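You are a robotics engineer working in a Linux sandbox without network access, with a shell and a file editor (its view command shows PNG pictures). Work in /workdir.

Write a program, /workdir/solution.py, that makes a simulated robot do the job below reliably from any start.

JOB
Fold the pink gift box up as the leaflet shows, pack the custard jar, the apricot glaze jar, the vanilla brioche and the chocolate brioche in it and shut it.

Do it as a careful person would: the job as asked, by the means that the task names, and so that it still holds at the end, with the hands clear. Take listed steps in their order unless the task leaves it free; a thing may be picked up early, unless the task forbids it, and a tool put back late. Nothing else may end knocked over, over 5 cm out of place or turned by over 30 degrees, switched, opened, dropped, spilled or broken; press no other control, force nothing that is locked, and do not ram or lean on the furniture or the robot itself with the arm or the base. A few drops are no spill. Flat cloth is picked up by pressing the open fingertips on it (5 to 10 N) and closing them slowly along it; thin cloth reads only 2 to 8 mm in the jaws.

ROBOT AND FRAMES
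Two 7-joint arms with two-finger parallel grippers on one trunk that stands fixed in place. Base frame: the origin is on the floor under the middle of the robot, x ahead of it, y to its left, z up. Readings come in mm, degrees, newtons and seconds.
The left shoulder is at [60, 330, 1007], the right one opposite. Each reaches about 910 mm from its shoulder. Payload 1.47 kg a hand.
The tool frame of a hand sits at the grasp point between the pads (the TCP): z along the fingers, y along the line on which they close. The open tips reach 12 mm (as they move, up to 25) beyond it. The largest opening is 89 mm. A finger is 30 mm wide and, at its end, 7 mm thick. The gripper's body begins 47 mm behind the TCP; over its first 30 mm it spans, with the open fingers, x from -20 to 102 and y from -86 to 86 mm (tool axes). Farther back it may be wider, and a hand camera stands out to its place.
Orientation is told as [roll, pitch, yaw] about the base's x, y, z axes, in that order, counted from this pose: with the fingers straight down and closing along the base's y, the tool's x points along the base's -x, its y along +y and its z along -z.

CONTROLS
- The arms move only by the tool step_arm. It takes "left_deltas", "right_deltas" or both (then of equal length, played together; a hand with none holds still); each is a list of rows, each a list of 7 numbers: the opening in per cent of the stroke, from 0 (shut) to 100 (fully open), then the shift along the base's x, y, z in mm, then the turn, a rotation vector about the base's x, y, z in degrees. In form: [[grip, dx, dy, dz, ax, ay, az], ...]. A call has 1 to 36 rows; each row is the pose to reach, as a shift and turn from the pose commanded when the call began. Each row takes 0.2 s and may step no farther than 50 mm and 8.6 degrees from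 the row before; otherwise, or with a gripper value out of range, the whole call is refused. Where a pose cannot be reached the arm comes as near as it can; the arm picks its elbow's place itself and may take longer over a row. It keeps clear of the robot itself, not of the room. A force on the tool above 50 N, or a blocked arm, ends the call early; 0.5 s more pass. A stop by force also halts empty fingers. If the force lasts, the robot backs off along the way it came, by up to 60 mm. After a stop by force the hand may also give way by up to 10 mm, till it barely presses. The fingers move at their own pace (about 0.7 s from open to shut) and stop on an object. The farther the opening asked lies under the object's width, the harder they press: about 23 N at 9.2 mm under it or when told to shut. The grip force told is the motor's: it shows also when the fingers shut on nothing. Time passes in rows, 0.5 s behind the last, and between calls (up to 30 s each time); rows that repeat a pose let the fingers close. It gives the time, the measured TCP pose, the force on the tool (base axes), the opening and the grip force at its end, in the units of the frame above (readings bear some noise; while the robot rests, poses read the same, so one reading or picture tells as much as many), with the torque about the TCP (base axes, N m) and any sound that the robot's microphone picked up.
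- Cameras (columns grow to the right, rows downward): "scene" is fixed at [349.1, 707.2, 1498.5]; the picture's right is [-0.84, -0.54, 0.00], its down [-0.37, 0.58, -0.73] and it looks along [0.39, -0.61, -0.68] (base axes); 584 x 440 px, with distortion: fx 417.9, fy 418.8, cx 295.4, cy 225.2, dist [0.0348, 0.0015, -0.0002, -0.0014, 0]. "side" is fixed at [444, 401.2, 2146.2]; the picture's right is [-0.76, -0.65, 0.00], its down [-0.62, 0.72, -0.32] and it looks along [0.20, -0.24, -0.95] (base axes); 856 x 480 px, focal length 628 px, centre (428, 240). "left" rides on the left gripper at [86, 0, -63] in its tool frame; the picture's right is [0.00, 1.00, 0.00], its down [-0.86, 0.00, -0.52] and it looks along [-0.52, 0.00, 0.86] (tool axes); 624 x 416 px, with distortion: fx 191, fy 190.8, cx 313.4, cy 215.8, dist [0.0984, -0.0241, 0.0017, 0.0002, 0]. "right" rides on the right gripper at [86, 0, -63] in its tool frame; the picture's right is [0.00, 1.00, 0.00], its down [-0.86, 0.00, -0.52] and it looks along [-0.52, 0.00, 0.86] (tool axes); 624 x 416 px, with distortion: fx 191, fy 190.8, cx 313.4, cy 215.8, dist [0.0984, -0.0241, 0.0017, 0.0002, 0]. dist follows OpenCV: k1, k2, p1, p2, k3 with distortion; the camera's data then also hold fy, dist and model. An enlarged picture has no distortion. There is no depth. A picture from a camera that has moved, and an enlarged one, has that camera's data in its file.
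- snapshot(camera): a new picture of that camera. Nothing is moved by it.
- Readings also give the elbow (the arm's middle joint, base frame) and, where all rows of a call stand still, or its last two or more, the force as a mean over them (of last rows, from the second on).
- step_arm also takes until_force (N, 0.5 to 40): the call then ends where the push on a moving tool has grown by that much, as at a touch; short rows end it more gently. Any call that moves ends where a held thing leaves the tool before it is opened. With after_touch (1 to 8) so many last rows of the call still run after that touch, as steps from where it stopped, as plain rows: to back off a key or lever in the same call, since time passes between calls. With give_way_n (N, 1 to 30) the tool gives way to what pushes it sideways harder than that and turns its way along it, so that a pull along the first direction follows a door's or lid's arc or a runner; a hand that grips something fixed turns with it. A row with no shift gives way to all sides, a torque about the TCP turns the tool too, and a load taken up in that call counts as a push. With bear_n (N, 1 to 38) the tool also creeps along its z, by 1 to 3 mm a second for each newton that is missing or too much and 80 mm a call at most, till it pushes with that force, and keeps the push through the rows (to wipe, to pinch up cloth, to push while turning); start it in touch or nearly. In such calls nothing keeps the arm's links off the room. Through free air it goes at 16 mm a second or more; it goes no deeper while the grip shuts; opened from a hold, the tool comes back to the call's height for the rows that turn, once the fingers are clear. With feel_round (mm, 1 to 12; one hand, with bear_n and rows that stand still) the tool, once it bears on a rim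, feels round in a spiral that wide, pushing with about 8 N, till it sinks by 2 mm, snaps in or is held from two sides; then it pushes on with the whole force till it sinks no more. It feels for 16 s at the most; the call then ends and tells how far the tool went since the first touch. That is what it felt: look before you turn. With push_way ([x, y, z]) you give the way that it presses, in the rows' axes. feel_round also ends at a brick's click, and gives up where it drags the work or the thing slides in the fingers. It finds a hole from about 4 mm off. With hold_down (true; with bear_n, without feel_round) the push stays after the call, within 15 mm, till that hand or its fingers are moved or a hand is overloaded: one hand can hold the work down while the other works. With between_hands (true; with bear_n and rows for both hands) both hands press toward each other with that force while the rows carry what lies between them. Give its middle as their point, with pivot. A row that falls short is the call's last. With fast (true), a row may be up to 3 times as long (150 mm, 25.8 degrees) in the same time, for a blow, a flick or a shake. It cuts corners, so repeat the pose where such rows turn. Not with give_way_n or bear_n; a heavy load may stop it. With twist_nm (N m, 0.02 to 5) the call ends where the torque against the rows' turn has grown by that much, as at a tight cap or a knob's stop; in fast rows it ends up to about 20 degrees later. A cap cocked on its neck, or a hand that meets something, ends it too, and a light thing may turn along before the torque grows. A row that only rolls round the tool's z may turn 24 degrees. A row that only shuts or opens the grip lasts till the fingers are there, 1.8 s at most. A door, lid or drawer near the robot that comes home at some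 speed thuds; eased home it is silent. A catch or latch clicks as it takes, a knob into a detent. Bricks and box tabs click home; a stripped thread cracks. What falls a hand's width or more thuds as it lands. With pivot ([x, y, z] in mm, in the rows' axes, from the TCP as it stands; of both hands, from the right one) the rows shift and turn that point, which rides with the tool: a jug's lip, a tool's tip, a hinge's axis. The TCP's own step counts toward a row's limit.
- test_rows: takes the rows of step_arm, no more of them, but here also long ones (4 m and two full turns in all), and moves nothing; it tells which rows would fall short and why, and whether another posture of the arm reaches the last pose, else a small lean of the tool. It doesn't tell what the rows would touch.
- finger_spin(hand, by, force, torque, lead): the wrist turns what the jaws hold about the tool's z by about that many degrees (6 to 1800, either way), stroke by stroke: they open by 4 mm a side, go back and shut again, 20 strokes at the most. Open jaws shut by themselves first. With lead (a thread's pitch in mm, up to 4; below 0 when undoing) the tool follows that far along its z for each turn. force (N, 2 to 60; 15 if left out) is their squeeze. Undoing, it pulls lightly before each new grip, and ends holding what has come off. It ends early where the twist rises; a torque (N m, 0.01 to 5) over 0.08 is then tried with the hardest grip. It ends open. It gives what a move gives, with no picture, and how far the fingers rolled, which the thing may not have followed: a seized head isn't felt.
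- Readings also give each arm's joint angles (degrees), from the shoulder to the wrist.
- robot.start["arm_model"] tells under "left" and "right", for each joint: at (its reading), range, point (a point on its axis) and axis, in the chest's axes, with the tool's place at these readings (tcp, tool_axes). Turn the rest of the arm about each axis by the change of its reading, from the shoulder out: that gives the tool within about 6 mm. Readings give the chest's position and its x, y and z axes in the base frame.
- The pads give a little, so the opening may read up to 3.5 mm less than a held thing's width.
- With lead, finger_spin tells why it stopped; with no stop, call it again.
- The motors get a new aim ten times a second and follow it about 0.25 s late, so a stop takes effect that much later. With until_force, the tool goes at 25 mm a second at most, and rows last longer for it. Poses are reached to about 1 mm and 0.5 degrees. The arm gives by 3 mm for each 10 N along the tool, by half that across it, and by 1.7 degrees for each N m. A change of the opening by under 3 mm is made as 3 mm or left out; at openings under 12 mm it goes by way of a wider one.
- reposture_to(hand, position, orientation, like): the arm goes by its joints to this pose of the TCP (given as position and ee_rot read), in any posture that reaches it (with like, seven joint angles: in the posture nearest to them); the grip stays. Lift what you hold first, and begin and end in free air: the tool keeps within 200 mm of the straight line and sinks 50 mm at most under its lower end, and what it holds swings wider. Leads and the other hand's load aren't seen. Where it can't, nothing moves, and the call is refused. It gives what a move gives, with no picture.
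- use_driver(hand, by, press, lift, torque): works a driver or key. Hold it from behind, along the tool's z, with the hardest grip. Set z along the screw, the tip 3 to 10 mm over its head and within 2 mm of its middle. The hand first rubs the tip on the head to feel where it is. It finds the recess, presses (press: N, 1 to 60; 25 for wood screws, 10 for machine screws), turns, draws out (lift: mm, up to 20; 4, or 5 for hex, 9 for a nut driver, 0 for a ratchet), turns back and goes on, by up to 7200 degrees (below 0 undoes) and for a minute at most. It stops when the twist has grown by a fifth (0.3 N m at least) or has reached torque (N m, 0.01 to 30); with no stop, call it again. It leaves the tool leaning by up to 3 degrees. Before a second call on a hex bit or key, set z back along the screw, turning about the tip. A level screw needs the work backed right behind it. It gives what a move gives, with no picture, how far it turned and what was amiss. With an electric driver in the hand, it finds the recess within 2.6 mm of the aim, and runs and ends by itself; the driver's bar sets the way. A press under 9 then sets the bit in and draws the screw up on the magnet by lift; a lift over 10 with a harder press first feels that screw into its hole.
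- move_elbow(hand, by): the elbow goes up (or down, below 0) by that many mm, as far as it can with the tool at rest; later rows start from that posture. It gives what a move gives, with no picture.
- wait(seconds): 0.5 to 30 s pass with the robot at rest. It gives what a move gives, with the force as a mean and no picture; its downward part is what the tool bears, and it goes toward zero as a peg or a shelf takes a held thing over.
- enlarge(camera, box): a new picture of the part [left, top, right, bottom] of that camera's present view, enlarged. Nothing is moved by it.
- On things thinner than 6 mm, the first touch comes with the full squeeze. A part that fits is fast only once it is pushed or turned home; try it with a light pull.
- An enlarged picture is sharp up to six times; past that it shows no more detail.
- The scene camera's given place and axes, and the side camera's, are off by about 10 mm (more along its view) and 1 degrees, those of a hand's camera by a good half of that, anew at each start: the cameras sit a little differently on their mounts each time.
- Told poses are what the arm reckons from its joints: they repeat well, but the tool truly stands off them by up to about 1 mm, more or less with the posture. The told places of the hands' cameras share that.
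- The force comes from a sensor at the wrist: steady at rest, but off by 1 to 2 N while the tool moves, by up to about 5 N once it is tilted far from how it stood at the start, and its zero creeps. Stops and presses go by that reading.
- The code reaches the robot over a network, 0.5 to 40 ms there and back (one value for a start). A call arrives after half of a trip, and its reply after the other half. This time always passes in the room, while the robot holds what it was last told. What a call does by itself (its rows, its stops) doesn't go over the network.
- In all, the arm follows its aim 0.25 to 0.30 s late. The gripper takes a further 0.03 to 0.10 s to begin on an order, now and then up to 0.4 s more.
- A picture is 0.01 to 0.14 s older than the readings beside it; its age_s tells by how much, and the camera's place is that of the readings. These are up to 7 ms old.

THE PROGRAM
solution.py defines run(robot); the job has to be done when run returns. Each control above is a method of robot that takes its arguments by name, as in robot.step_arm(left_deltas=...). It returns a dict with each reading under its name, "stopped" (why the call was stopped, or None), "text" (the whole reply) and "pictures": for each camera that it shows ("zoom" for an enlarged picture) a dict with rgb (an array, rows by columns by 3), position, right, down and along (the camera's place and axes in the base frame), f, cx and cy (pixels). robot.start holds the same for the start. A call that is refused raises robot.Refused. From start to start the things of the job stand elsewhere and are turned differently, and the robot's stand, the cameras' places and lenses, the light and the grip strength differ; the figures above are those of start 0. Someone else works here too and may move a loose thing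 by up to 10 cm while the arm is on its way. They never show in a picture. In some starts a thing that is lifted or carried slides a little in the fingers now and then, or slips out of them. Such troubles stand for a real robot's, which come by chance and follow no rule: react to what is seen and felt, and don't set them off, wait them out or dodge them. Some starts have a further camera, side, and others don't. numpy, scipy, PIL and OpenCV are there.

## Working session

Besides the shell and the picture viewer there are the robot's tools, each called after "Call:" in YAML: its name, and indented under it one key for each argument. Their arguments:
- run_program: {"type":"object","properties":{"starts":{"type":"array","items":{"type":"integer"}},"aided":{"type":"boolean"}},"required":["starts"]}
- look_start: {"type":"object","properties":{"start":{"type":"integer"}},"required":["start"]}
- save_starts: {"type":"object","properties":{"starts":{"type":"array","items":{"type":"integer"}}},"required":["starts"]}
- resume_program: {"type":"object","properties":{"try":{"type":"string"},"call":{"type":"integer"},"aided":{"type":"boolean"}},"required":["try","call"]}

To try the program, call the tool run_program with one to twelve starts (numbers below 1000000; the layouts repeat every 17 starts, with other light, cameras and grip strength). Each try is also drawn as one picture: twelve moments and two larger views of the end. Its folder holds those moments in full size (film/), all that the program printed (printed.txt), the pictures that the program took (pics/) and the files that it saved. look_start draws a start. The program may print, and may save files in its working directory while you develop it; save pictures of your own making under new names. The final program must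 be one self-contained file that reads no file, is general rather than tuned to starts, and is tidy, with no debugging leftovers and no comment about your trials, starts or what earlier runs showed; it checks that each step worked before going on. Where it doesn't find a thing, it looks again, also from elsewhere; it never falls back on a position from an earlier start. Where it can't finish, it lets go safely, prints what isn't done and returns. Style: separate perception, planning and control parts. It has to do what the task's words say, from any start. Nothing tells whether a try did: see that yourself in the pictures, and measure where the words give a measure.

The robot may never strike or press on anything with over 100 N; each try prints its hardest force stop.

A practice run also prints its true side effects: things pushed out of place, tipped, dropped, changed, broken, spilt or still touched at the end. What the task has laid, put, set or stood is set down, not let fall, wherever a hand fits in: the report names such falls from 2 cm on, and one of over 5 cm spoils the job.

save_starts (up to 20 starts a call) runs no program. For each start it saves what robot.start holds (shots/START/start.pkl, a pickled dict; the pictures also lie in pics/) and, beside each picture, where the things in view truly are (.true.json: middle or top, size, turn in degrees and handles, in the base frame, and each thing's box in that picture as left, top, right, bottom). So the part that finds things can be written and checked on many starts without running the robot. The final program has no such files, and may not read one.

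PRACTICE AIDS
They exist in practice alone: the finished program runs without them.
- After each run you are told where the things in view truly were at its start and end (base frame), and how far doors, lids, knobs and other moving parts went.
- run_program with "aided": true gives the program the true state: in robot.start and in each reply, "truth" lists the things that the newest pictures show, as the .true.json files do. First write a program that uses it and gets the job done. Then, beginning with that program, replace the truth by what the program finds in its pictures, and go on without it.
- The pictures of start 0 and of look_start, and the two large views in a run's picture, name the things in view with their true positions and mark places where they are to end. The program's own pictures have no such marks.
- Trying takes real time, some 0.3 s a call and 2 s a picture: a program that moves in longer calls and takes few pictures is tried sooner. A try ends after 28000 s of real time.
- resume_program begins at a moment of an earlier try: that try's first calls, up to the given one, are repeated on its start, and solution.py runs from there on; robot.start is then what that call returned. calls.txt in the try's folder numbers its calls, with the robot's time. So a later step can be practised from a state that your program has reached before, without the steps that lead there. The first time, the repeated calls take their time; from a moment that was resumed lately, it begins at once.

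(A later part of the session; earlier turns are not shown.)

Call:
run_program:
  starts: [103,105,108,109,110,115,116,117,118]

```text
start 103: the program ran to its end; ended at 789 s after 414 calls; force stops 0; side effects: none; picture: runs/088_start103/film.png
truly, at the start (base frame, mm): pink gift box middle [588.0, 241.0, 741.0], turned -142.0 degrees; custard jar middle [520.0, -201.0, 774.0], turned -140.0 degrees; pink gift box inside top [591.0, 238.0, 743.0], turned -142.0 degrees; apricot glaze jar middle [647.0, -213.0, 774.0], turned -140.0 degrees; vanilla brioche middle [589.0, -144.0, 774.0], turned 40.0 degrees; chocolate brioche middle [577.0, -271.0, 774.0], turned 40.0 degrees; pink gift box right front ear middle [427.0, 240.0, 741.0], turned to -0.0 degrees (shut 90.0, open 0.0); pink gift box right outer wall middle [478.0, 156.0, 741.0], turned to 0.0 degrees (shut 90.0, open 0.0); pink gift box right wall top middle [447.0, 132.0, 741.0], turned to 0.0 degrees (shut 90.0, open 0.0); pink gift box front wall middle [528.0, 319.0, 741.0], turned to 0.0 degrees (shut 90.0, open 0.0); pink gift box right inner wall middle [417.0, 109.0, 741.0], turned to 0.0 degrees (shut 90.0, open 0.0); pink gift box right back ear middle [546.0, 84.0, 741.0], turned to 0.0 degrees (shut 90.0, open 0.0); pink gift box back wall middle [649.0, 162.0, 741.0], turned to -0.0 degrees (shut 90.0, open 0.0); pink gift box left front ear middle [631.0, 397.0, 741.0], turned to -0.0 degrees (shut 90.0, open 0.0); pink gift box left outer wall middle [699.0, 325.0, 741.0], turned to 0.0 degrees (shut 90.0, open 0.0); pink gift box right lid wing middle [615.0, 11.0, 741.0], turned to 0.0 degrees (shut 90.0, open 0.0)
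truly, at the end (base frame, mm): pink gift box middle [528.0, 169.0, 741.0], turned -92.0 degrees; custard jar middle [561.0, 208.0, 765.0], turned -168.0 degrees; pink gift box inside top [532.0, 168.0, 743.0], turned -92.0 degrees; apricot glaze jar middle [559.0, 130.0, 765.0], turned -143.0 degrees; vanilla brioche middle [510.0, 209.0, 765.0], turned 19.0 degrees; chocolate brioche middle [450.0, -95.0, 762.0], turned 145.0 degrees; pink gift box left lid wing middle [610.0, 284.0, 874.0], turned to -5.1 degrees (shut 90.0, open 0.0); pink gift box left wall top middle [532.0, 269.0, 812.0], turned to 94.6 degrees (shut 90.0, open 0.0); pink gift box left front ear middle [497.0, 270.0, 776.0], turned to 89.6 degrees (shut 90.0, open 0.0); pink gift box left outer wall middle [532.0, 272.0, 777.0], turned to 89.6 degrees (shut 90.0, open 0.0); pink gift box left inner wall middle [532.0, 265.0, 777.0], turned to 84.8 degrees (shut 90.0, open 0.0); pink gift box tuck flap middle [619.0, 165.0, 967.0], turned to -0.0 degrees (shut 90.0, open 0.0); pink gift box left back ear middle [567.0, 267.0, 776.0], turned to 89.6 degrees (shut 90.0, open 0.0); pink gift box lid middle [604.0, 166.0, 874.0], turned to -8.7 degrees (shut 90.0, open 0.0)
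truly, parts that move: pink gift box right front ear turns from 90 (shut) to 0 (open) degrees: -0 at the start, -0.3 to 141.7 on the way, 89.6 at the end; pink gift box right outer wall turns from 90 (shut) to 0 (open) degrees: 0 at the start, 0 to 90.4 on the way, 89.6 at the end; pink gift box right wall top turns from 90 (shut) to 0 (open) degrees: 0 at the start, 0 to 99.1 on the way, 93.8 at the end; pink gift box front wall turns from 90 (shut) to 0 (open) degrees: 0 at the start, -4.5 to 134.3 on the way, 90.1 at the end; pink gift box right inner wall turns from 90 (shut) to 0 (open) degrees: 0 at the start, 0 to 100.6 on the way, 85.6 at the end; pink gift box right back ear turns from 90 (shut) to 0 (open) degrees: 0 at the start, -1.1 to 141.3 on the way, 89.6 at the end; pink gift box back wall turns from 90 (shut) to 0 (open) degrees: -0 at the start, -0.9 to 138.2 on the way, 89.3 at the end; pink gift box left front ear turns from 90 (shut) to 0 (open) degrees: -0 at the start, -0.3 to 138 on the way, 89.6 at the end
Trouble in packing the chocolate brioche: a thing slipped
Trouble in packing the chocolate brioche: the chocolate brioche is not found
Trouble in packing the chocolate brioche: the chocolate brioche is not found
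Trouble in packing the chocolate brioche: the chocolate brioche is not found
Not done: packing the chocolate brioche, folding the tuck flap, folding the lid's wings, shutting the lid

start 105: the program ran to its end; ended at 728 s after 378 calls; force stops 0; side effects: none; picture: runs/088_start105/film.png
truly, at the start (base frame, mm): pink gift box middle [534.0, 247.0, 741.0], turned -75.0 degrees; custard jar middle [516.0, -77.0, 774.0], turned -164.0 degrees; pink gift box inside top [537.0, 248.0, 743.0], turned -75.0 degrees; apricot glaze jar middle [627.0, -139.0, 774.0], turned -164.0 degrees; vanilla brioche middle [602.0, -52.0, 774.0], turned 16.0 degrees; chocolate brioche middle [541.0, -164.0, 774.0], turned 16.0 degrees; pink gift box front wall middle [437.0, 222.0, 741.0], turned to 0.0 degrees (shut 90.0, open 0.0); pink gift box right front ear middle [471.0, 98.0, 741.0], turned to -0.0 degrees (shut 90.0, open 0.0); small serving board middle [571.0, -108.0, 746.0], turned -164.0 degrees; pink gift box right outer wall middle [569.0, 113.0, 741.0], turned to 0.0 degrees (shut 90.0, open 0.0); pink gift box left front ear middle [406.0, 347.0, 741.0], turned to -0.0 degrees (shut 90.0, open 0.0); pink gift box right wall top middle [579.0, 75.0, 741.0], turned to 0.0 degrees (shut 90.0, open 0.0); pink gift box right inner wall middle [588.0, 38.0, 741.0], turned to 0.0 degrees (shut 90.0, open 0.0); pink gift box left outer wall middle [498.0, 382.0, 741.0], turned to 0.0 degrees (shut 90.0, open 0.0); pink gift box back wall middle [630.0, 272.0, 741.0], turned to -0.0 degrees (shut 90.0, open 0.0); pink gift box right back ear middle [661.0, 148.0, 741.0], turned to 0.0 degrees (shut 90.0, open 0.0)
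truly, at the end (base frame, mm): pink gift box middle [531.0, 234.0, 741.0], turned -90.0 degrees; custard jar middle [565.0, 273.0, 765.0], turned 167.0 degrees; pink gift box inside top [535.0, 234.0, 743.0], turned -90.0 degrees; apricot glaze jar middle [563.0, 194.0, 765.0], turned 176.0 degrees; vanilla brioche middle [548.0, -40.0, 776.0], turned -14.0 degrees; chocolate brioche middle [541.0, -164.0, 774.0], turned 16.0 degrees; pink gift box left lid wing middle [608.0, 352.0, 874.0], turned to -5.5 degrees (shut 90.0, open 0.0); pink gift box left wall top middle [532.0, 334.0, 812.0], turned to 93.1 degrees (shut 90.0, open 0.0); pink gift box left front ear middle [497.0, 334.0, 776.0], turned to 89.6 degrees (shut 90.0, open 0.0); pink gift box tuck flap middle [619.0, 234.0, 967.0], turned to -0.0 degrees (shut 90.0, open 0.0); pink gift box left outer wall middle [532.0, 338.0, 777.0], turned to 89.6 degrees (shut 90.0, open 0.0); pink gift box left inner wall middle [531.0, 330.0, 777.0], turned to 86.3 degrees (shut 90.0, open 0.0); pink gift box left back ear middle [567.0, 334.0, 776.0], turned to 89.6 degrees (shut 90.0, open 0.0); pink gift box lid middle [605.0, 234.0, 874.0], turned to -7.9 degrees (shut 90.0, open 0.0); pink gift box front wall middle [467.0, 234.0, 777.0], turned to 90.4 degrees (shut 90.0, open 0.0)
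truly, parts that move: pink gift box front wall turns from 90 (shut) to 0 (open) degrees: 0 at the start, -4.6 to 134.9 on the way, 90.4 at the end; pink gift box right front ear turns from 90 (shut) to 0 (open) degrees: -0 at the start, -1.1 to 139.9 on the way, 89.6 at the end; pink gift box right outer wall turns from 90 (shut) to 0 (open) degrees: 0 at the start, 0 to 90.4 on the way, 89.6 at the end; pink gift box left front ear turns from 90 (shut) to 0 (open) degrees: -0 at the start, -1.1 to 138.5 on the way, 89.6 at the end; pink gift box right wall top turns from 90 (shut) to 0 (open) degrees: 0 at the start, 0 to 99.3 on the way, 93.3 at the end; pink gift box right inner wall turns from 90 (shut) to 0 (open) degrees: 0 at the start, 0 to 100.5 on the way, 86.1 at the end; pink gift box left outer wall turns from 90 (shut) to 0 (open) degrees: 0 at the start, 0 to 90.4 on the way, 89.6 at the end; pink gift box back wall turns from 90 (shut) to 0 (open) degrees: -0 at the start, -0.9 to 137 on the way, 89.3 at the end
Trouble in packing the vanilla brioche: a thing slipped
Trouble in packing the vanilla brioche: the vanilla brioche is no longer where it was
Trouble in packing the vanilla brioche: the vanilla brioche is no longer where it was
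Trouble in packing the vanilla brioche: the vanilla brioche is not found
Not done: packing the vanilla brioche, packing the chocolate brioche, folding the tuck flap, folding the lid's wings, shutting the lid

start 108: the program ran to its end; ended at 899 s after 445 calls; force stops 0; side effects: none; picture: runs/088_start108/film.png
truly, at the start (base frame, mm): pink gift box middle [511.0, 21.0, 741.0], turned -59.0 degrees; custard jar middle [476.0, -360.0, 774.0], turned 6.0 degrees; pink gift box inside top [514.0, 23.0, 743.0], turned -59.0 degrees; apricot glaze jar middle [377.0, -280.0, 774.0], turned 6.0 degrees; vanilla brioche middle [386.0, -369.0, 774.0], turned -174.0 degrees; chocolate brioche middle [467.0, -270.0, 774.0], turned -174.0 degrees; small serving board middle [426.0, -320.0, 746.0], turned 6.0 degrees; pink gift box front wall middle [426.0, -30.0, 741.0], turned to 0.0 degrees (shut 90.0, open 0.0); pink gift box left front ear middle [361.0, 82.0, 741.0], turned to -0.0 degrees (shut 90.0, open 0.0); pink gift box left outer wall middle [440.0, 141.0, 741.0], turned to 0.0 degrees (shut 90.0, open 0.0); pink gift box back wall middle [597.0, 72.0, 741.0], turned to -0.0 degrees (shut 90.0, open 0.0); pink gift box right front ear middle [493.0, -140.0, 741.0], turned to -0.0 degrees (shut 90.0, open 0.0); pink gift box right outer wall middle [582.0, -98.0, 741.0], turned to 0.0 degrees (shut 90.0, open 0.0); pink gift box left wall top middle [420.0, 174.0, 741.0], turned to 0.0 degrees (shut 90.0, open 0.0); pink gift box left back ear middle [529.0, 182.0, 741.0], turned to 0.0 degrees (shut 90.0, open 0.0); pink gift box right wall top middle [602.0, -132.0, 741.0], turned to 0.0 degrees (shut 90.0, open 0.0)
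truly, at the end (base frame, mm): pink gift box middle [475.0, 120.0, 741.0], turned -89.0 degrees; custard jar middle [506.0, 161.0, 765.0], turned -41.0 degrees; apricot glaze jar middle [506.0, 80.0, 765.0], turned -79.0 degrees; vanilla brioche middle [452.0, 160.0, 765.0], turned 114.0 degrees; chocolate brioche middle [453.0, 80.0, 765.0], turned 169.0 degrees; small serving board middle [427.0, -320.0, 746.0], turned 6.0 degrees; pink gift box left wall top middle [474.0, 220.0, 812.0], turned to 92.8 degrees (shut 90.0, open 0.0); pink gift box left front ear middle [438.0, 219.0, 776.0], turned to 89.6 degrees (shut 90.0, open 0.0); pink gift box left outer wall middle [474.0, 223.0, 777.0], turned to 89.6 degrees (shut 90.0, open 0.0); pink gift box left lid wing middle [475.0, 212.0, 783.0], turned to 89.2 degrees (shut 90.0, open 0.0); pink gift box left inner wall middle [474.0, 216.0, 777.0], turned to 86.6 degrees (shut 90.0, open 0.0)
truly, parts that move: pink gift box front wall turns from 90 (shut) to 0 (open) degrees: 0 at the start, -4.7 to 136.1 on the way, 89.3 at the end; pink gift box left front ear turns from 90 (shut) to 0 (open) degrees: -0 at the start, -3.1 to 141 on the way, 89.6 at the end; pink gift box left outer wall turns from 90 (shut) to 0 (open) degrees: 0 at the start, 0 to 90.4 on the way, 89.6 at the end; pink gift box back wall turns from 90 (shut) to 0 (open) degrees: -0 at the start, -0.9 to 137.5 on the way, 90.9 at the end; pink gift box right front ear turns from 90 (shut) to 0 (open) degrees: -0 at the start, -3.1 to 138.6 on the way, 89.6 at the end; pink gift box right outer wall turns from 90 (shut) to 0 (open) degrees: 0 at the start, 0 to 90.4 on the way, 89.6 at the end; pink gift box left wall top turns from 90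 (shut) to 0 (open) degrees: 0 at the start, -0.1 to 99.4 on the way, 92.8 at the end; pink gift box left back ear turns from 90 (shut) to 0 (open) degrees: 0 at the start, -5.4 to 141.9 on the way, 89.6 at the end
The box is folded, packed and shut.

start 109: the program ran to its end; ended at 897 s after 426 calls; force stops 0; side effects: none; picture: runs/088_start109/film.png
truly, at the start (base frame, mm): pink gift box middle [467.0, 119.0, 741.0], turned -60.0 degrees; custard jar middle [463.0, -233.0, 774.0], turned 173.0 degrees; pink gift box inside top [470.0, 121.0, 743.0], turned -60.0 degrees; apricot glaze jar middle [541.0, -333.0, 774.0], turned 173.0 degrees; vanilla brioche middle [552.0, -244.0, 774.0], turned -7.0 degrees; chocolate brioche middle [452.0, -323.0, 774.0], turned -7.0 degrees; pink gift box front wall middle [381.0, 70.0, 741.0], turned to 0.0 degrees (shut 90.0, open 0.0); pink gift box back wall middle [553.0, 168.0, 741.0], turned to -0.0 degrees (shut 90.0, open 0.0); pink gift box left outer wall middle [398.0, 240.0, 741.0], turned to 0.0 degrees (shut 90.0, open 0.0); pink gift box right outer wall middle [536.0, -2.0, 741.0], turned to 0.0 degrees (shut 90.0, open 0.0); pink gift box left front ear middle [318.0, 182.0, 741.0], turned to -0.0 degrees (shut 90.0, open 0.0); pink gift box right front ear middle [446.0, -42.0, 741.0], turned to -0.0 degrees (shut 90.0, open 0.0); small serving board middle [502.0, -283.0, 746.0], turned 173.0 degrees; pink gift box left back ear middle [488.0, 280.0, 741.0], turned to 0.0 degrees (shut 90.0, open 0.0); pink gift box right back ear middle [616.0, 56.0, 741.0], turned to 0.0 degrees (shut 90.0, open 0.0); pink gift box left wall top middle [379.0, 273.0, 741.0], turned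 to 0.0 degrees (shut 90.0, open 0.0)
truly, at the end (base frame, mm): pink gift box middle [478.0, 116.0, 741.0], turned -88.0 degrees; custard jar middle [512.0, 156.0, 765.0], turned 111.0 degrees; apricot glaze jar middle [512.0, 77.0, 765.0], turned 165.0 degrees; vanilla brioche middle [456.0, 155.0, 765.0], turned -15.0 degrees; chocolate brioche middle [457.0, 75.0, 765.0], turned -46.0 degrees; pink gift box left wall top middle [475.0, 216.0, 812.0], turned to 92.5 degrees (shut 90.0, open 0.0); small serving board middle [502.0, -283.0, 746.0], turned 173.0 degrees; pink gift box left front ear middle [439.0, 215.0, 776.0], turned to 89.6 degrees (shut 90.0, open 0.0); pink gift box left outer wall middle [475.0, 220.0, 777.0], turned to 89.6 degrees (shut 90.0, open 0.0); pink gift box left lid wing middle [476.0, 209.0, 783.0], turned to 89.2 degrees (shut 90.0, open 0.0); pink gift box left inner wall middle [475.0, 212.0, 777.0], turned to 86.9 degrees (shut 90.0, open 0.0); pink gift box left back ear middle [509.0, 217.0, 775.0], turned to 89.6 degrees (shut 90.0, open 0.0)
truly, parts that move: pink gift box front wall turns from 90 (shut) to 0 (open) degrees: 0 at the start, -4.7 to 135.4 on the way, 89.3 at the end; pink gift box back wall turns from 90 (shut) to 0 (open) degrees: -0 at the start, -0.9 to 137.5 on the way, 90.8 at the end; pink gift box left outer wall turns from 90 (shut) to 0 (open) degrees: 0 at the start, 0 to 90.4 on the way, 89.6 at the end; pink gift box right outer wall turns from 90 (shut) to 0 (open) degrees: 0 at the start, 0 to 90.4 on the way, 89.6 at the end; pink gift box left front ear turns from 90 (shut) to 0 (open) degrees: -0 at the start, -2 to 139.6 on the way, 89.6 at the end; pink gift box right front ear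 turns from 90 (shut) to 0 (open) degrees: -0 at the start, -2 to 140.4 on the way, 89.6 at the end; pink gift box left back ear turns from 90 (shut) to 0 (open) degrees: 0 at the start, -5.3 to 141.1 on the way, 89.6 at the end; pink gift box right back ear turns from 90 (shut) to 0 (open) degrees: 0 at the start, -1.1 to 141.9 on the way, 89.6 at the end
The box is folded, packed and shut.

start 110: the program ran to its end; ended at 786 s after 397 calls; force stops 0; side effects: gb chocolate was dropped, not set down; chocolate brioche was let fall 21 cm into its place; picture: runs/088_start110/film.png
truly, at the start (base frame, mm): pink gift box middle [523.0, 218.0, 741.0], turned -128.0 degrees; custard jar middle [641.0, -337.0, 774.0], turned -53.0 degrees; pink gift box inside top [526.0, 215.0, 743.0], turned -128.0 degrees; apricot glaze jar middle [658.0, -211.0, 774.0], turned -53.0 degrees; vanilla brioche middle [587.0, -266.0, 774.0], turned 127.0 degrees; chocolate brioche middle [713.0, -282.0, 774.0], turned 127.0 degrees; pink gift box right outer wall middle [437.0, 108.0, 741.0], turned to 0.0 degrees (shut 90.0, open 0.0); pink gift box right wall top middle [414.0, 77.0, 741.0], turned to 0.0 degrees (shut 90.0, open 0.0); pink gift box right front ear middle [366.0, 176.0, 741.0], turned to -0.0 degrees (shut 90.0, open 0.0); pink gift box right inner wall middle [390.0, 47.0, 741.0], turned to 0.0 degrees (shut 90.0, open 0.0); pink gift box right back ear middle [521.0, 56.0, 741.0], turned to 0.0 degrees (shut 90.0, open 0.0); pink gift box front wall middle [444.0, 279.0, 741.0], turned to 0.0 degrees (shut 90.0, open 0.0); pink gift box back wall middle [601.0, 157.0, 741.0], turned to -0.0 degrees (shut 90.0, open 0.0); pink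 gift box right lid wing middle [606.0, 3.0, 741.0], turned to 0.0 degrees (shut 90.0, open 0.0); pink gift box lid middle [679.0, 97.0, 741.0], turned to 0.0 degrees (shut 90.0, open 0.0); pink gift box left outer wall middle [608.0, 328.0, 741.0], turned to 0.0 degrees (shut 90.0, open 0.0)
truly, at the end (base frame, mm): pink gift box middle [490.0, 125.0, 741.0], turned -91.0 degrees; custard jar middle [524.0, 162.0, 765.0], turned -51.0 degrees; pink gift box inside top [494.0, 125.0, 743.0], turned -91.0 degrees; apricot glaze jar middle [519.0, 84.0, 765.0], turned -64.0 degrees; vanilla brioche middle [467.0, 165.0, 765.0], turned 121.0 degrees; chocolate brioche middle [720.0, -379.0, 762.0], turned -49.0 degrees; pink gift box left lid wing middle [569.0, 242.0, 874.0], turned to -4.9 degrees (shut 90.0, open 0.0); pink gift box left wall top middle [492.0, 225.0, 812.0], turned to 93.6 degrees (shut 90.0, open 0.0); pink gift box left front ear middle [457.0, 225.0, 775.0], turned to 89.6 degrees (shut 90.0, open 0.0); pink gift box left outer wall middle [492.0, 228.0, 777.0], turned to 89.6 degrees (shut 90.0, open 0.0); pink gift box left inner wall middle [492.0, 221.0, 777.0], turned to 85.8 degrees (shut 90.0, open 0.0); pink gift box left back ear middle [527.0, 224.0, 776.0], turned to 89.6 degrees (shut 90.0, open 0.0); pink gift box tuck flap middle [579.0, 123.0, 967.0], turned to -0.0 degrees (shut 90.0, open 0.0)
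truly, parts that move: pink gift box right outer wall turns from 90 (shut) to 0 (open) degrees: 0 at the start, 0 to 90.4 on the way, 89.6 at the end; pink gift box right wall top turns from 90 (shut) to 0 (open) degrees: 0 at the start, 0 to 98.9 on the way, 93.3 at the end; pink gift box right front ear turns from 90 (shut) to 0 (open) degrees: -0 at the start, -2.2 to 143 on the way, 89.6 at the end; pink gift box right inner wall turns from 90 (shut) to 0 (open) degrees: 0 at the start, 0 to 100.4 on the way, 86.1 at the end; pink gift box right back ear turns from 90 (shut) to 0 (open) degrees: 0 at the start, -1.1 to 142.2 on the way, 89.6 at the end; pink gift box front wall turns from 90 (shut) to 0 (open) degrees: 0 at the start, -4.6 to 135.5 on the way, 90.4 at the end; pink gift box back wall turns from 90 (shut) to 0 (open) degrees: -0 at the start, -0.9 to 138 on the way, 89.3 at the end; pink gift box right lid wing turns from 90 (shut) to 0 (open) degrees: 0 at the start, 0 to 0 on the way, 0 at the end
Trouble in packing the chocolate brioche: the chocolate brioche is not in the hand
Trouble in packing the chocolate brioche: the chocolate brioche is not found
Trouble in packing the chocolate brioche: the chocolate brioche is not found
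Trouble in packing the chocolate brioche: the chocolate brioche is not found
Not done: packing the chocolate brioche, folding the tuck flap, folding the lid's wings, shutting the lid

start 115: the program ran to its end; ended at 844 s after 409 calls; force stops 0; side effects: none; picture: runs/088_start115/film.png
truly, at the start (base frame, mm): pink gift box middle [526.0, 304.0, 741.0], turned -103.0 degrees; custard jar middle [689.0, -92.0, 774.0], turned 33.0 degrees; pink gift box inside top [530.0, 303.0, 743.0], turned -103.0 degrees; apricot glaze jar middle [565.0, -65.0, 774.0], turned 33.0 degrees; vanilla brioche middle [613.0, -140.0, 774.0], turned -147.0 degrees; chocolate brioche middle [640.0, -16.0, 774.0], turned -147.0 degrees; small serving board middle [627.0, -78.0, 746.0], turned 33.0 degrees; pink gift box right front ear middle [402.0, 200.0, 741.0], turned to -0.0 degrees (shut 90.0, open 0.0); pink gift box front wall middle [429.0, 326.0, 741.0], turned to 0.0 degrees (shut 90.0, open 0.0); pink gift box right outer wall middle [495.0, 169.0, 741.0], turned to 0.0 degrees (shut 90.0, open 0.0); pink gift box right wall top middle [487.0, 131.0, 741.0], turned to 0.0 degrees (shut 90.0, open 0.0); pink gift box right inner wall middle [478.0, 93.0, 741.0], turned to 0.0 degrees (shut 90.0, open 0.0); pink gift box left front ear middle [459.0, 451.0, 741.0], turned to -0.0 degrees (shut 90.0, open 0.0); pink gift box right back ear middle [593.0, 157.0, 741.0], turned to 0.0 degrees (shut 90.0, open 0.0); pink gift box back wall middle [623.0, 282.0, 741.0], turned to -0.0 degrees (shut 90.0, open 0.0); pink gift box left outer wall middle [557.0, 440.0, 741.0], turned to 0.0 degrees (shut 90.0, open 0.0)
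truly, at the end (base frame, mm): pink gift box middle [473.0, 250.0, 741.0], turned -89.0 degrees; custard jar middle [507.0, 289.0, 765.0], turned 2.0 degrees; pink gift box inside top [477.0, 250.0, 743.0], turned -89.0 degrees; apricot glaze jar middle [505.0, 211.0, 765.0], turned 8.0 degrees; vanilla brioche middle [450.0, 290.0, 765.0], turned -167.0 degrees; chocolate brioche middle [452.0, 210.0, 765.0], turned -174.0 degrees; pink gift box left wall top middle [472.0, 350.0, 812.0], turned to 92.8 degrees (shut 90.0, open 0.0); pink gift box left front ear middle [436.0, 350.0, 776.0], turned to 89.6 degrees (shut 90.0, open 0.0); pink gift box left lid wing middle [473.0, 342.0, 783.0], turned to 89.2 degrees (shut 90.0, open 0.0); pink gift box left outer wall middle [472.0, 353.0, 777.0], turned to 89.6 degrees (shut 90.0, open 0.0); pink gift box left inner wall middle [472.0, 346.0, 777.0], turned to 86.6 degrees (shut 90.0, open 0.0); pink gift box left back ear middle [507.0, 350.0, 775.0], turned to 89.6 degrees (shut 90.0, open 0.0); pink gift box lid middle [473.0, 250.0, 810.0], turned to 91.2 degrees (shut 90.0, open 0.0); pink gift box front wall middle [408.0, 249.0, 777.0], turned to 89.3 degrees (shut 90.0, open 0.0); pink gift box tuck flap middle [412.0, 249.0, 776.0], turned to 88.4 degrees (shut 90.0, open 0.0); pink gift box back wall middle [536.0, 250.0, 777.0], turned to 90.9 degrees (shut 90.0, open 0.0)
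truly, parts that move: pink gift box right front ear turns from 90 (shut) to 0 (open) degrees: -0 at the start, -1 to 140.3 on the way, 89.6 at the end; pink gift box front wall turns from 90 (shut) to 0 (open) degrees: 0 at the start, -4.8 to 134.8 on the way, 89.3 at the end; pink gift box right outer wall turns from 90 (shut) to 0 (open) degrees: 0 at the start, 0 to 90.4 on the way, 89.6 at the end; pink gift box right wall top turns from 90 (shut) to 0 (open) degrees: 0 at the start, 0 to 99.4 on the way, 90.2 at the end; pink gift box right inner wall turns from 90 (shut) to 0 (open) degrees: 0 at the start, 0 to 100.6 on the way, 89.2 at the end; pink gift box left front ear turns from 90 (shut) to 0 (open) degrees: -0 at the start, -1 to 139.8 on the way, 89.6 at the end; pink gift box right back ear turns from 90 (shut) to 0 (open) degrees: 0 at the start, -1.2 to 140.4 on the way, 89.6 at the end; pink gift box back wall turns from 90 (shut) to 0 (open) degrees: -0 at the start, -1 to 137.7 on the way, 90.9 at the end
The box is folded, packed and shut.

start 116: the program ran to its end; ended at 892 s after 431 calls; force stops 0; side effects: none; picture: runs/088_start116/film.png
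truly, at the start (base frame, mm): pink gift box middle [520.0, 262.0, 741.0], turned -74.0 degrees; custard jar middle [646.0, -121.0, 774.0], turned 79.0 degrees; pink gift box inside top [523.0, 263.0, 743.0], turned -74.0 degrees; apricot glaze jar middle [541.0, -192.0, 774.0], turned 79.0 degrees; vanilla brioche middle [629.0, -209.0, 774.0], turned -101.0 degrees; chocolate brioche middle [558.0, -104.0, 774.0], turned -101.0 degrees; pink gift box front wall middle [424.0, 233.0, 741.0], turned to 0.0 degrees (shut 90.0, open 0.0); pink gift box right front ear middle [462.0, 110.0, 741.0], turned to -0.0 degrees (shut 90.0, open 0.0); pink gift box right outer wall middle [559.0, 128.0, 741.0], turned to 0.0 degrees (shut 90.0, open 0.0); pink gift box right wall top middle [570.0, 91.0, 741.0], turned to 0.0 degrees (shut 90.0, open 0.0); pink gift box back wall middle [615.0, 290.0, 741.0], turned to -0.0 degrees (shut 90.0, open 0.0); pink gift box right back ear middle [650.0, 166.0, 741.0], turned to 0.0 degrees (shut 90.0, open 0.0); pink gift box left front ear middle [389.0, 357.0, 741.0], turned to -0.0 degrees (shut 90.0, open 0.0); pink gift box left outer wall middle [480.0, 395.0, 741.0], turned to 0.0 degrees (shut 90.0, open 0.0); pink gift box right inner wall middle [581.0, 54.0, 741.0], turned to 0.0 degrees (shut 90.0, open 0.0); pink gift box left back ear middle [577.0, 413.0, 741.0], turned to 0.0 degrees (shut 90.0, open 0.0)
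truly, at the end (base frame, mm): pink gift box middle [472.0, 187.0, 741.0], turned -88.0 degrees; custard jar middle [505.0, 226.0, 765.0], turned 65.0 degrees; apricot glaze jar middle [507.0, 148.0, 765.0], turned 66.0 degrees; vanilla brioche middle [449.0, 226.0, 765.0], turned -111.0 degrees; chocolate brioche middle [452.0, 145.0, 765.0], turned -121.0 degrees; pink gift box left wall top middle [469.0, 287.0, 812.0], turned to 92.9 degrees (shut 90.0, open 0.0); pink gift box left front ear middle [434.0, 286.0, 776.0], turned to 89.6 degrees (shut 90.0, open 0.0); pink gift box left outer wall middle [469.0, 290.0, 777.0], turned to 89.6 degrees (shut 90.0, open 0.0); pink gift box left lid wing middle [471.0, 279.0, 783.0], turned to 89.2 degrees (shut 90.0, open 0.0); pink gift box left inner wall middle [470.0, 283.0, 777.0], turned to 86.5 degrees (shut 90.0, open 0.0); pink gift box left back ear middle [504.0, 288.0, 775.0], turned to 89.6 degrees (shut 90.0, open 0.0); pink gift box lid middle [473.0, 187.0, 810.0], turned to 91.4 degrees (shut 90.0, open 0.0); pink gift box front wall middle [408.0, 185.0, 777.0], turned to 89.3 degrees (shut 90.0, open 0.0); pink gift box tuck flap middle [411.0, 185.0, 776.0], turned to 88.2 degrees (shut 90.0, open 0.0)
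truly, parts that move: pink gift box front wall turns from 90 (shut) to 0 (open) degrees: 0 at the start, -4.7 to 134.1 on the way, 89.3 at the end; pink gift box right front ear turns from 90 (shut) to 0 (open) degrees: -0 at the start, -0.1 to 140.2 on the way, 89.6 at the end; pink gift box right outer wall turns from 90 (shut) to 0 (open) degrees: 0 at the start, 0 to 90.4 on the way, 89.6 at the end; pink gift box right wall top turns from 90 (shut) to 0 (open) degrees: 0 at the start, 0 to 99.3 on the way, 92.9 at the end; pink gift box back wall turns from 90 (shut) to 0 (open) degrees: -0 at the start, -0.9 to 138.2 on the way, 90.7 at the end; pink gift box right back ear turns from 90 (shut) to 0 (open) degrees: 0 at the start, -1.1 to 139.8 on the way, 89.6 at the end; pink gift box left front ear turns from 90 (shut) to 0 (open) degrees: -0 at the start, -0.1 to 142.3 on the way, 89.6 at the end; pink gift box left outer wall turns from 90 (shut) to 0 (open) degrees: 0 at the start, 0 to 90.4 on the way, 89.6 at the end
The box is folded, packed and shut.

start 117: the program ran to its end; ended at 900 s after 428 calls; force stops 0; side effects: none; picture: runs/088_start117/film.png
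truly, at the start (base frame, mm): pink gift box middle [552.0, 134.0, 741.0], turned -116.0 degrees; custard jar middle [660.0, -205.0, 774.0], turned -165.0 degrees; pink gift box inside top [555.0, 133.0, 743.0], turned -116.0 degrees; apricot glaze jar middle [770.0, -268.0, 774.0], turned -165.0 degrees; vanilla brioche middle [747.0, -181.0, 774.0], turned 15.0 degrees; chocolate brioche middle [683.0, -292.0, 774.0], turned 15.0 degrees; pink gift box front wall middle [462.0, 178.0, 741.0], turned to 0.0 degrees (shut 90.0, open 0.0); pink gift box right front ear middle [407.0, 61.0, 741.0], turned to -0.0 degrees (shut 90.0, open 0.0); pink gift box left front ear middle [519.0, 293.0, 741.0], turned to -0.0 degrees (shut 90.0, open 0.0); pink gift box right outer wall middle [491.0, 9.0, 741.0], turned to 0.0 degrees (shut 90.0, open 0.0); pink gift box right wall top middle [474.0, -26.0, 741.0], turned to 0.0 degrees (shut 90.0, open 0.0); pink gift box left outer wall middle [612.0, 260.0, 741.0], turned to 0.0 degrees (shut 90.0, open 0.0); pink gift box back wall middle [641.0, 91.0, 741.0], turned to -0.0 degrees (shut 90.0, open 0.0); pink gift box right inner wall middle [458.0, -60.0, 741.0], turned to 0.0 degrees (shut 90.0, open 0.0); pink gift box left wall top middle [629.0, 295.0, 741.0], turned to 0.0 degrees (shut 90.0, open 0.0); pink gift box right back ear middle [584.0, -24.0, 741.0], turned to 0.0 degrees (shut 90.0, open 0.0)
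truly, at the end (base frame, mm): pink gift box middle [518.0, 121.0, 741.0], turned -88.0 degrees; custard jar middle [549.0, 160.0, 765.0], turned -174.0 degrees; pink gift box inside top [522.0, 121.0, 743.0], turned -88.0 degrees; apricot glaze jar middle [552.0, 84.0, 765.0], turned 161.0 degrees; vanilla brioche middle [494.0, 161.0, 765.0], turned 4.0 degrees; chocolate brioche middle [496.0, 82.0, 765.0], turned 13.0 degrees; pink gift box left wall top middle [515.0, 221.0, 813.0], turned to 81.5 degrees (shut 90.0, open 0.0); pink gift box left front ear middle [479.0, 220.0, 776.0], turned to 89.6 degrees (shut 90.0, open 0.0); pink gift box left outer wall middle [515.0, 225.0, 777.0], turned to 89.7 degrees (shut 90.0, open 0.0); pink gift box left lid wing middle [516.0, 213.0, 783.0], turned to 89.2 degrees (shut 90.0, open 0.0); pink gift box left inner wall middle [515.0, 217.0, 779.0], turned to 97.9 degrees (shut 90.0, open 0.0); pink gift box left back ear middle [549.0, 222.0, 775.0], turned to 89.6 degrees (shut 90.0, open 0.0)
truly, parts that move: pink gift box front wall turns from 90 (shut) to 0 (open) degrees: 0 at the start, -4.7 to 135.5 on the way, 89.3 at the end; pink gift box right front ear turns from 90 (shut) to 0 (open) degrees: -0 at the start, -2.1 to 141.9 on the way, 89.6 at the end; pink gift box left front ear turns from 90 (shut) to 0 (open) degrees: -0 at the start, -2.1 to 139.9 on the way, 89.6 at the end; pink gift box right outer wall turns from 90 (shut) to 0 (open) degrees: 0 at the start, 0 to 90.4 on the way, 89.6 at the end; pink gift box right wall top turns from 90 (shut) to 0 (open) degrees: 0 at the start, 0 to 99.4 on the way, 93 at the end; pink gift box left outer wall turns from 90 (shut) to 0 (open) degrees: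 0 at the start, 0 to 90.4 on the way, 89.7 at the end; pink gift box back wall turns from 90 (shut) to 0 (open) degrees: -0 at the start, -1 to 138 on the way, 90.8 at the end; pink gift box right inner wall turns from 90 (shut) to 0 (open) degrees: 0 at the start, 0 to 100.3 on the way, 86.4 at the end
The box is folded, packed and shut.

start 118: the program ran to its end; ended at 889 s after 432 calls; force stops 0; side effects: none; picture: runs/088_start118/film.png
truly, at the start (base frame, mm): pink gift box middle [447.0, 350.0, 741.0], turned -92.0 degrees; custard jar middle [576.0, -79.0, 774.0], turned 143.0 degrees; pink gift box inside top [451.0, 350.0, 743.0], turned -92.0 degrees; apricot glaze jar middle [593.0, -206.0, 774.0], turned 143.0 degrees; vanilla brioche middle [647.0, -134.0, 774.0], turned -37.0 degrees; chocolate brioche middle [521.0, -151.0, 774.0], turned -37.0 degrees; small serving board middle [584.0, -143.0, 746.0], turned 143.0 degrees; pink gift box right outer wall middle [441.0, 211.0, 741.0], turned to 0.0 degrees (shut 90.0, open 0.0); pink gift box right wall top middle [440.0, 172.0, 741.0], turned to 0.0 degrees (shut 90.0, open 0.0); pink gift box right back ear middle [540.0, 217.0, 741.0], turned to 0.0 degrees (shut 90.0, open 0.0); pink gift box right inner wall middle [438.0, 134.0, 741.0], turned to 0.0 degrees (shut 90.0, open 0.0); pink gift box right front ear middle [344.0, 225.0, 741.0], turned to -0.0 degrees (shut 90.0, open 0.0); pink gift box back wall middle [546.0, 346.0, 741.0], turned to -0.0 degrees (shut 90.0, open 0.0); pink gift box front wall middle [347.0, 354.0, 741.0], turned to 0.0 degrees (shut 90.0, open 0.0); pink gift box right lid wing middle [640.0, 224.0, 741.0], turned to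 0.0 degrees (shut 90.0, open 0.0); pink gift box lid middle [644.0, 342.0, 741.0], turned to 0.0 degrees (shut 90.0, open 0.0)
truly, at the end (base frame, mm): pink gift box middle [479.0, 227.0, 741.0], turned -90.0 degrees; custard jar middle [514.0, 268.0, 765.0], turned 116.0 degrees; apricot glaze jar middle [511.0, 189.0, 765.0], turned 131.0 degrees; vanilla brioche middle [456.0, 269.0, 765.0], turned -56.0 degrees; chocolate brioche middle [459.0, 189.0, 765.0], turned -58.0 degrees; pink gift box left wall top middle [478.0, 328.0, 812.0], turned to 93.3 degrees (shut 90.0, open 0.0); pink gift box left front ear middle [443.0, 327.0, 776.0], turned to 89.6 degrees (shut 90.0, open 0.0); pink gift box left outer wall middle [478.0, 331.0, 777.0], turned to 89.6 degrees (shut 90.0, open 0.0); pink gift box left lid wing middle [479.0, 320.0, 783.0], turned to 89.2 degrees (shut 90.0, open 0.0); pink gift box left inner wall middle [478.0, 324.0, 777.0], turned to 86.1 degrees (shut 90.0, open 0.0); pink gift box left back ear middle [513.0, 328.0, 775.0], turned to 89.6 degrees (shut 90.0, open 0.0); pink gift box lid middle [480.0, 227.0, 810.0], turned to 91.1 degrees (shut 90.0, open 0.0); pink gift box front wall middle [415.0, 227.0, 777.0], turned to 89.3 degrees (shut 90.0, open 0.0); pink gift box tuck flap middle [418.0, 227.0, 776.0], turned to 88.5 degrees (shut 90.0, open 0.0); pink gift box back wall middle [543.0, 228.0, 777.0], turned to 91.0 degrees (shut 90.0, open 0.0)
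truly, parts that move: pink gift box right outer wall turns from 90 (shut) to 0 (open) degrees: 0 at the start, 0 to 90.4 on the way, 89.6 at the end; pink gift box right wall top turns from 90 (shut) to 0 (open) degrees: 0 at the start, 0 to 99.2 on the way, 93.1 at the end; pink gift box right back ear turns from 90 (shut) to 0 (open) degrees: 0 at the start, -1.2 to 142.6 on the way, 89.6 at the end; pink gift box right inner wall turns from 90 (shut) to 0 (open) degrees: 0 at the start, 0 to 100.5 on the way, 86.3 at the end; pink gift box right front ear turns from 90 (shut) to 0 (open) degrees: -0 at the start, -3.1 to 140 on the way, 89.6 at the end; pink gift box back wall turns from 90 (shut) to 0 (open) degrees: -0 at the start, -1 to 137.5 on the way, 91 at the end; pink gift box front wall turns from 90 (shut) to 0 (open) degrees: 0 at the start, -4.7 to 136.1 on the way, 89.3 at the end; pink gift box right lid wing turns from 90 (shut) to 0 (open) degrees: 0 at the start, -0.6 to 100.9 on the way, 89.2 at the end
The box is folded, packed and shut.
```

View /workdir/runs/088_start103/film.png

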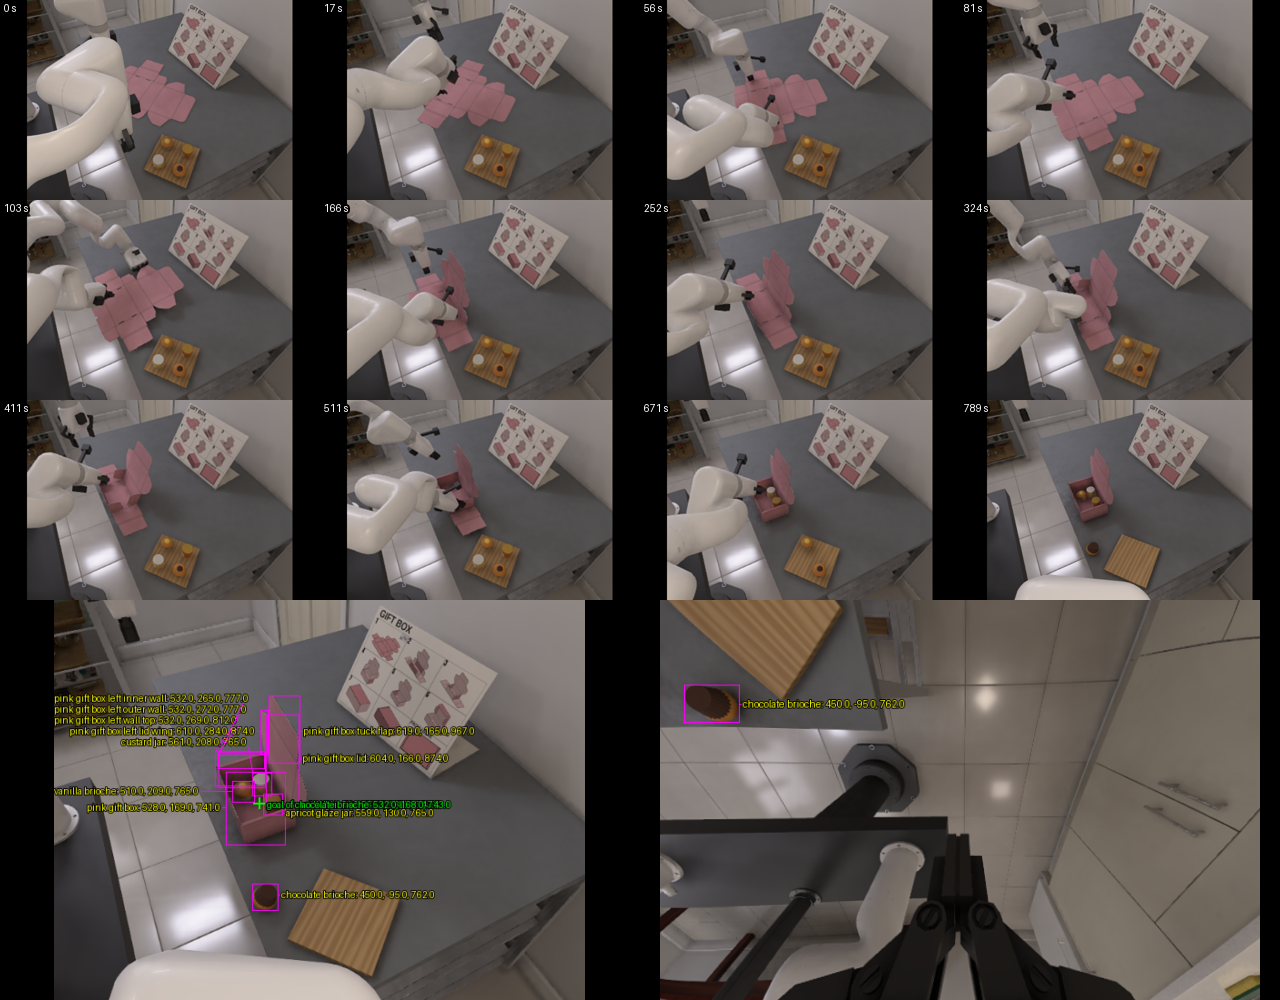

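```bash
cd /workdir && cat parts/3_things.py && tail -60 runs/088_start103/calls.txt | cut -c1-260 && ls runs/088_start103/pics | tail -24
```

```text
# ======================================================================================
# Perception: the table's edge, the board and what stands on it
# ======================================================================================

BOARD_SIDE, BOARD_HEIGHT = 180.0, 12.0
ITEM_HEIGHT = 44.0
IN_THE_OPEN, IN_THE_BOX = (0, 0, 0), (0.04, -0.1, -0.35)  # how much redder, yellower and lighter things look


def find_table_edge(views, box):
    """A frame on the table's front edge, its x across the table, where the grey top gives way to the floor."""
    xs, ys = np.arange(box["x"] - 400, box["x"] + 40), np.arange(box["y"] - 520, box["y"] + 440, 8.0)
    spots = []
    for view in views:
        warmth, seen = view.from_above(view.warmth, xs, ys, box["z"])
        seen &= view.from_above(view.pink, xs, ys, box["z"])[0] < PINK / 2
        warmth = cv2.blur(warmth, (1, 5))
        floor, top = warmth[:-24], warmth[24:]
        clear = cv2.erode(seen.astype(np.uint8), np.ones((33, 1)))[12:-12] > 0
        half = (floor + top) / 2
        passes = (warmth[12:-12] > half) & (warmth[13:-11] <= half)
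        overlooked = (xs[12:-12] < view.p[0] - 5)[:, None]
        i, j = np.nonzero(clear & passes & overlooked & (floor - top > 0.03) & (floor < 0.16))
        spots += [(xs[a + 12] + 0.5, ys[b] - box["y"]) for a, b in zip(i, j)]
    if len(spots) < 20:
        return None
    x, y = np.array(spots).T
    trials = [(slope, np.histogram(x - slope * y, np.arange(xs[0] - 200, xs[-1] + 200, 2.0)))
              for slope in np.linspace(-0.3, 0.3, 121)]
    slope, (counts, bins) = max(trials, key=lambda t: np.convolve(t[1][0], [1, 2, 1], "same").max())
    near = abs(x - slope * y - bins[np.convolve(counts, [1, 2, 1], "same").argmax()] - 1) < 4
    if near.sum() < 20:
        return None
    slope, offset = np.polyfit(y[near], x[near], 1)
    return Frame(offset - slope * box["y"], 0, box["z"], -np.degrees(np.arctan(slope)))


def find_board(views, table):
    """The corners of the wooden board, or None.  Steep views count most: in them its load hides least."""
    cell, around, z = 3.0, 50, table.o[2] + BOARD_HEIGHT
    xs, ys = np.arange(table.o[0] - 100, 1100, cell), np.arange(-800, 800, cell)
    votes, weights, best = 0, 1e-3, (0.9, None)
    for view in views:
        warmth, seen = view.from_above(view.warmth - np.median(view.warmth[view.pink < PINK]), xs, ys, z)
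        wood = (warmth > 0.12) & ((warmth > 0.25) | (view.from_above(view.pink, xs, ys, z)[0] < PINK))
        weight = seen / (1 + ((xs[:, None] - view.p[0]) ** 2 + (ys - view.p[1]) ** 2) / (view.p[2] - z) ** 2) ** 2
        votes, weights = votes + weight * (2 * wood - 1), weights + weight
    for yaw in range(0, 90, 3):
        corners = np.array(rectangle(-1, 1, -1, 1)) @ rot(UP, yaw)[:2, :2].T * BOARD_SIDE / 2
        inside = np.zeros((2 * around + 1,) * 2, np.float32)
        cv2.fillPoly(inside, [np.round(corners[:, ::-1] / cell + around).astype(np.int32)], 1)
        outside = cv2.dilate(inside, np.ones((13, 13))) - inside
        match = cv2.matchTemplate((votes / weights).astype(np.float32), inside / inside.sum() - outside / outside.sum(),
                                  cv2.TM_CCORR)
        _, score, _, (j, i) = cv2.minMaxLoc(match)
        if score > best[0]:
            best = (score, corners + (xs[i + around], ys[j + around]))
    return best[1]


def ramp(values, nought, one):
    return np.clip((values - nought) / (one - nought), 0, 1)


def colours(view, shade):
    """For each colour of the items, how far each pixel has it (0 to 1), judged against the grey table."""
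    log = np.log(view.smooth + 4)
    tone = np.stack([log[..., 0] - log[..., 1], log[..., 1] - log[..., 2], log[..., 1]], axis=-1)
    grey = (abs(tone[..., 0]) < 0.12) & (abs(tone[..., 1]) < 0.2) & (view.hidden < 0.1) & (view.light > 100)
    red, yellow, light = np.moveaxis(tone - shade - (np.median(tone[grey], axis=0) if grey.any() else 0), -1, 0)
    rich, orange = ramp(yellow, 0.42, 0.54), ramp(red - 0.42 * yellow, -0.045, 0.005)
    return {"white": ramp(light, 0.12, 0.36) * ramp(abs(red), 0.16, 0.1) * ramp(abs(yellow), 0.3, 0.16),
            "gold": rich * (1 - orange), "crust": rich * orange, "cocoa": ramp(yellow, 0.52, 0.36) * ramp(light, 0.3, 0.1)}


class Item:
    """A thing to pack.  Its marks are (colour, height, ring that has the colour, ring that has not)."""

    def __init__(self, name, width, squeeze, tilt, slot, marks):
        self.name, self.width, self.squeeze, self.tilt, self.slot, self.marks = name, width, squeeze, tilt, slot, marks

    def holds(self, opening):
        """Whether jaws that were told to squeeze and read this opening have the item between them."""
        return max(self.squeeze + 1, self.width - 10) < opening < self.width + 3


def jar(name, lid, v):
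    return Item(name, 45, 30, 40, (33, v), [(lid, 44, (0, 21.5), (23.5, 30))])


def brioche(name, topping, v):
    return Item(name, 54, 45, 25, (-22, v), [("crust", 23, (15, 25.5), (28, 34)), (topping, 41, (0, 8), (13, 18))])


ITEMS = [jar("custard jar", "white", 40), jar("apricot glaze jar", "gold", -40),
         brioche("vanilla brioche", "gold", 40), brioche("chocolate brioche", "cocoa", -40)]


def find_item(views, item, near, reach, floor, shade=IN_THE_OPEN):
    """The foot of the item, standing upright at the height floor within reach of near, or None."""
    cell, half, scores = 1.5, 24, []
    xs, ys = (np.arange(c - reach - half * cell, c + reach + (half + 0.5) * cell, cell) for c in near[:2])
    radius = cell * np.hypot(*np.mgrid[-half:half + 1, -half:half + 1])
    for colour, height, *rings in item.marks:
        laid = [view.from_above(colours(view, shade)[colour], xs, ys, floor + height) for view in views]
        votes = sum((value - 0.5) * seen for value, seen in laid) / np.maximum(sum(seen for _, seen in laid), 1)
        inside, outside = ((radius >= low) & (radius <= high) for low, high in rings)
        shape = inside / inside.sum() - outside / outside.sum()
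        scores.append(cv2.matchTemplate(votes.astype(np.float32), shape.astype(np.float32), cv2.TM_CCORR))
    score = np.prod(np.maximum(scores, 0), axis=0) ** (1 / len(scores))
    i, j = np.unravel_index(score.argmax(), score.shape)
    return vec(xs[i + half], ys[j + half], floor) if score[i, j] > 0.46 else None
355 733.6 s step_arm
356 735.2 s reposture_to
357 735.2 s snapshot
358 735.2 s snapshot
359 735.2 s enlarge
360 738.0 s step_arm
361 738.0 s snapshot
362 738.9 s step_arm
363 741.2 s step_arm
364 741.3 s snapshot
365 742.8 s step_arm
366 742.8 s snapshot
367 744.4 s step_arm
368 744.4 s snapshot
369 746.5 s step_arm
370 746.5 s snapshot
371 747.5 s step_arm
372 747.5 s snapshot
373 749.7 s step_arm
374 750.5 s step_arm
375 752.2 s step_arm
376 752.3 s snapshot
377 752.3 s snapshot
378 752.3 s enlarge
379 755.2 s step_arm
380 755.2 s snapshot
381 756.1 s step_arm
382 758.5 s step_arm
383 758.5 s snapshot
384 759.9 s step_arm
385 759.9 s snapshot
386 761.3 s step_arm
387 761.3 s snapshot
388 763.4 s step_arm
389 763.4 s snapshot
390 764.4 s step_arm
391 764.4 s snapshot
392 766.5 s step_arm
393 767.2 s step_arm
394 769.1 s step_arm
395 769.1 s snapshot
396 769.1 s snapshot
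397 769.2 s enlarge
398 771.9 s step_arm
399 771.9 s snapshot
400 772.8 s step_arm
401 775.1 s step_arm
402 775.2 s snapshot
403 776.7 s step_arm
404 778.0 s reposture_to
405 778.0 s snapshot
406 779.4 s step_arm
407 779.4 s snapshot
408 781.4 s step_arm
409 781.5 s snapshot
410 782.4 s step_arm
411 782.4 s snapshot
412 784.7 s step_arm
413 786.2 s step_arm
414 789.4 s step_arm
431_right.json
431_right.png
433_right.json
433_right.png
435_right.json
435_right.png
439_left.json
439_left.png
440_right.json
440_right.png
441_zoom.json
441_zoom.png
443_right.json
443_right.png
446_right.json
446_right.png
449_right.json
449_right.png
451_right.json
451_right.png
453_right.json
453_right.png
455_right.json
455_right.png
```

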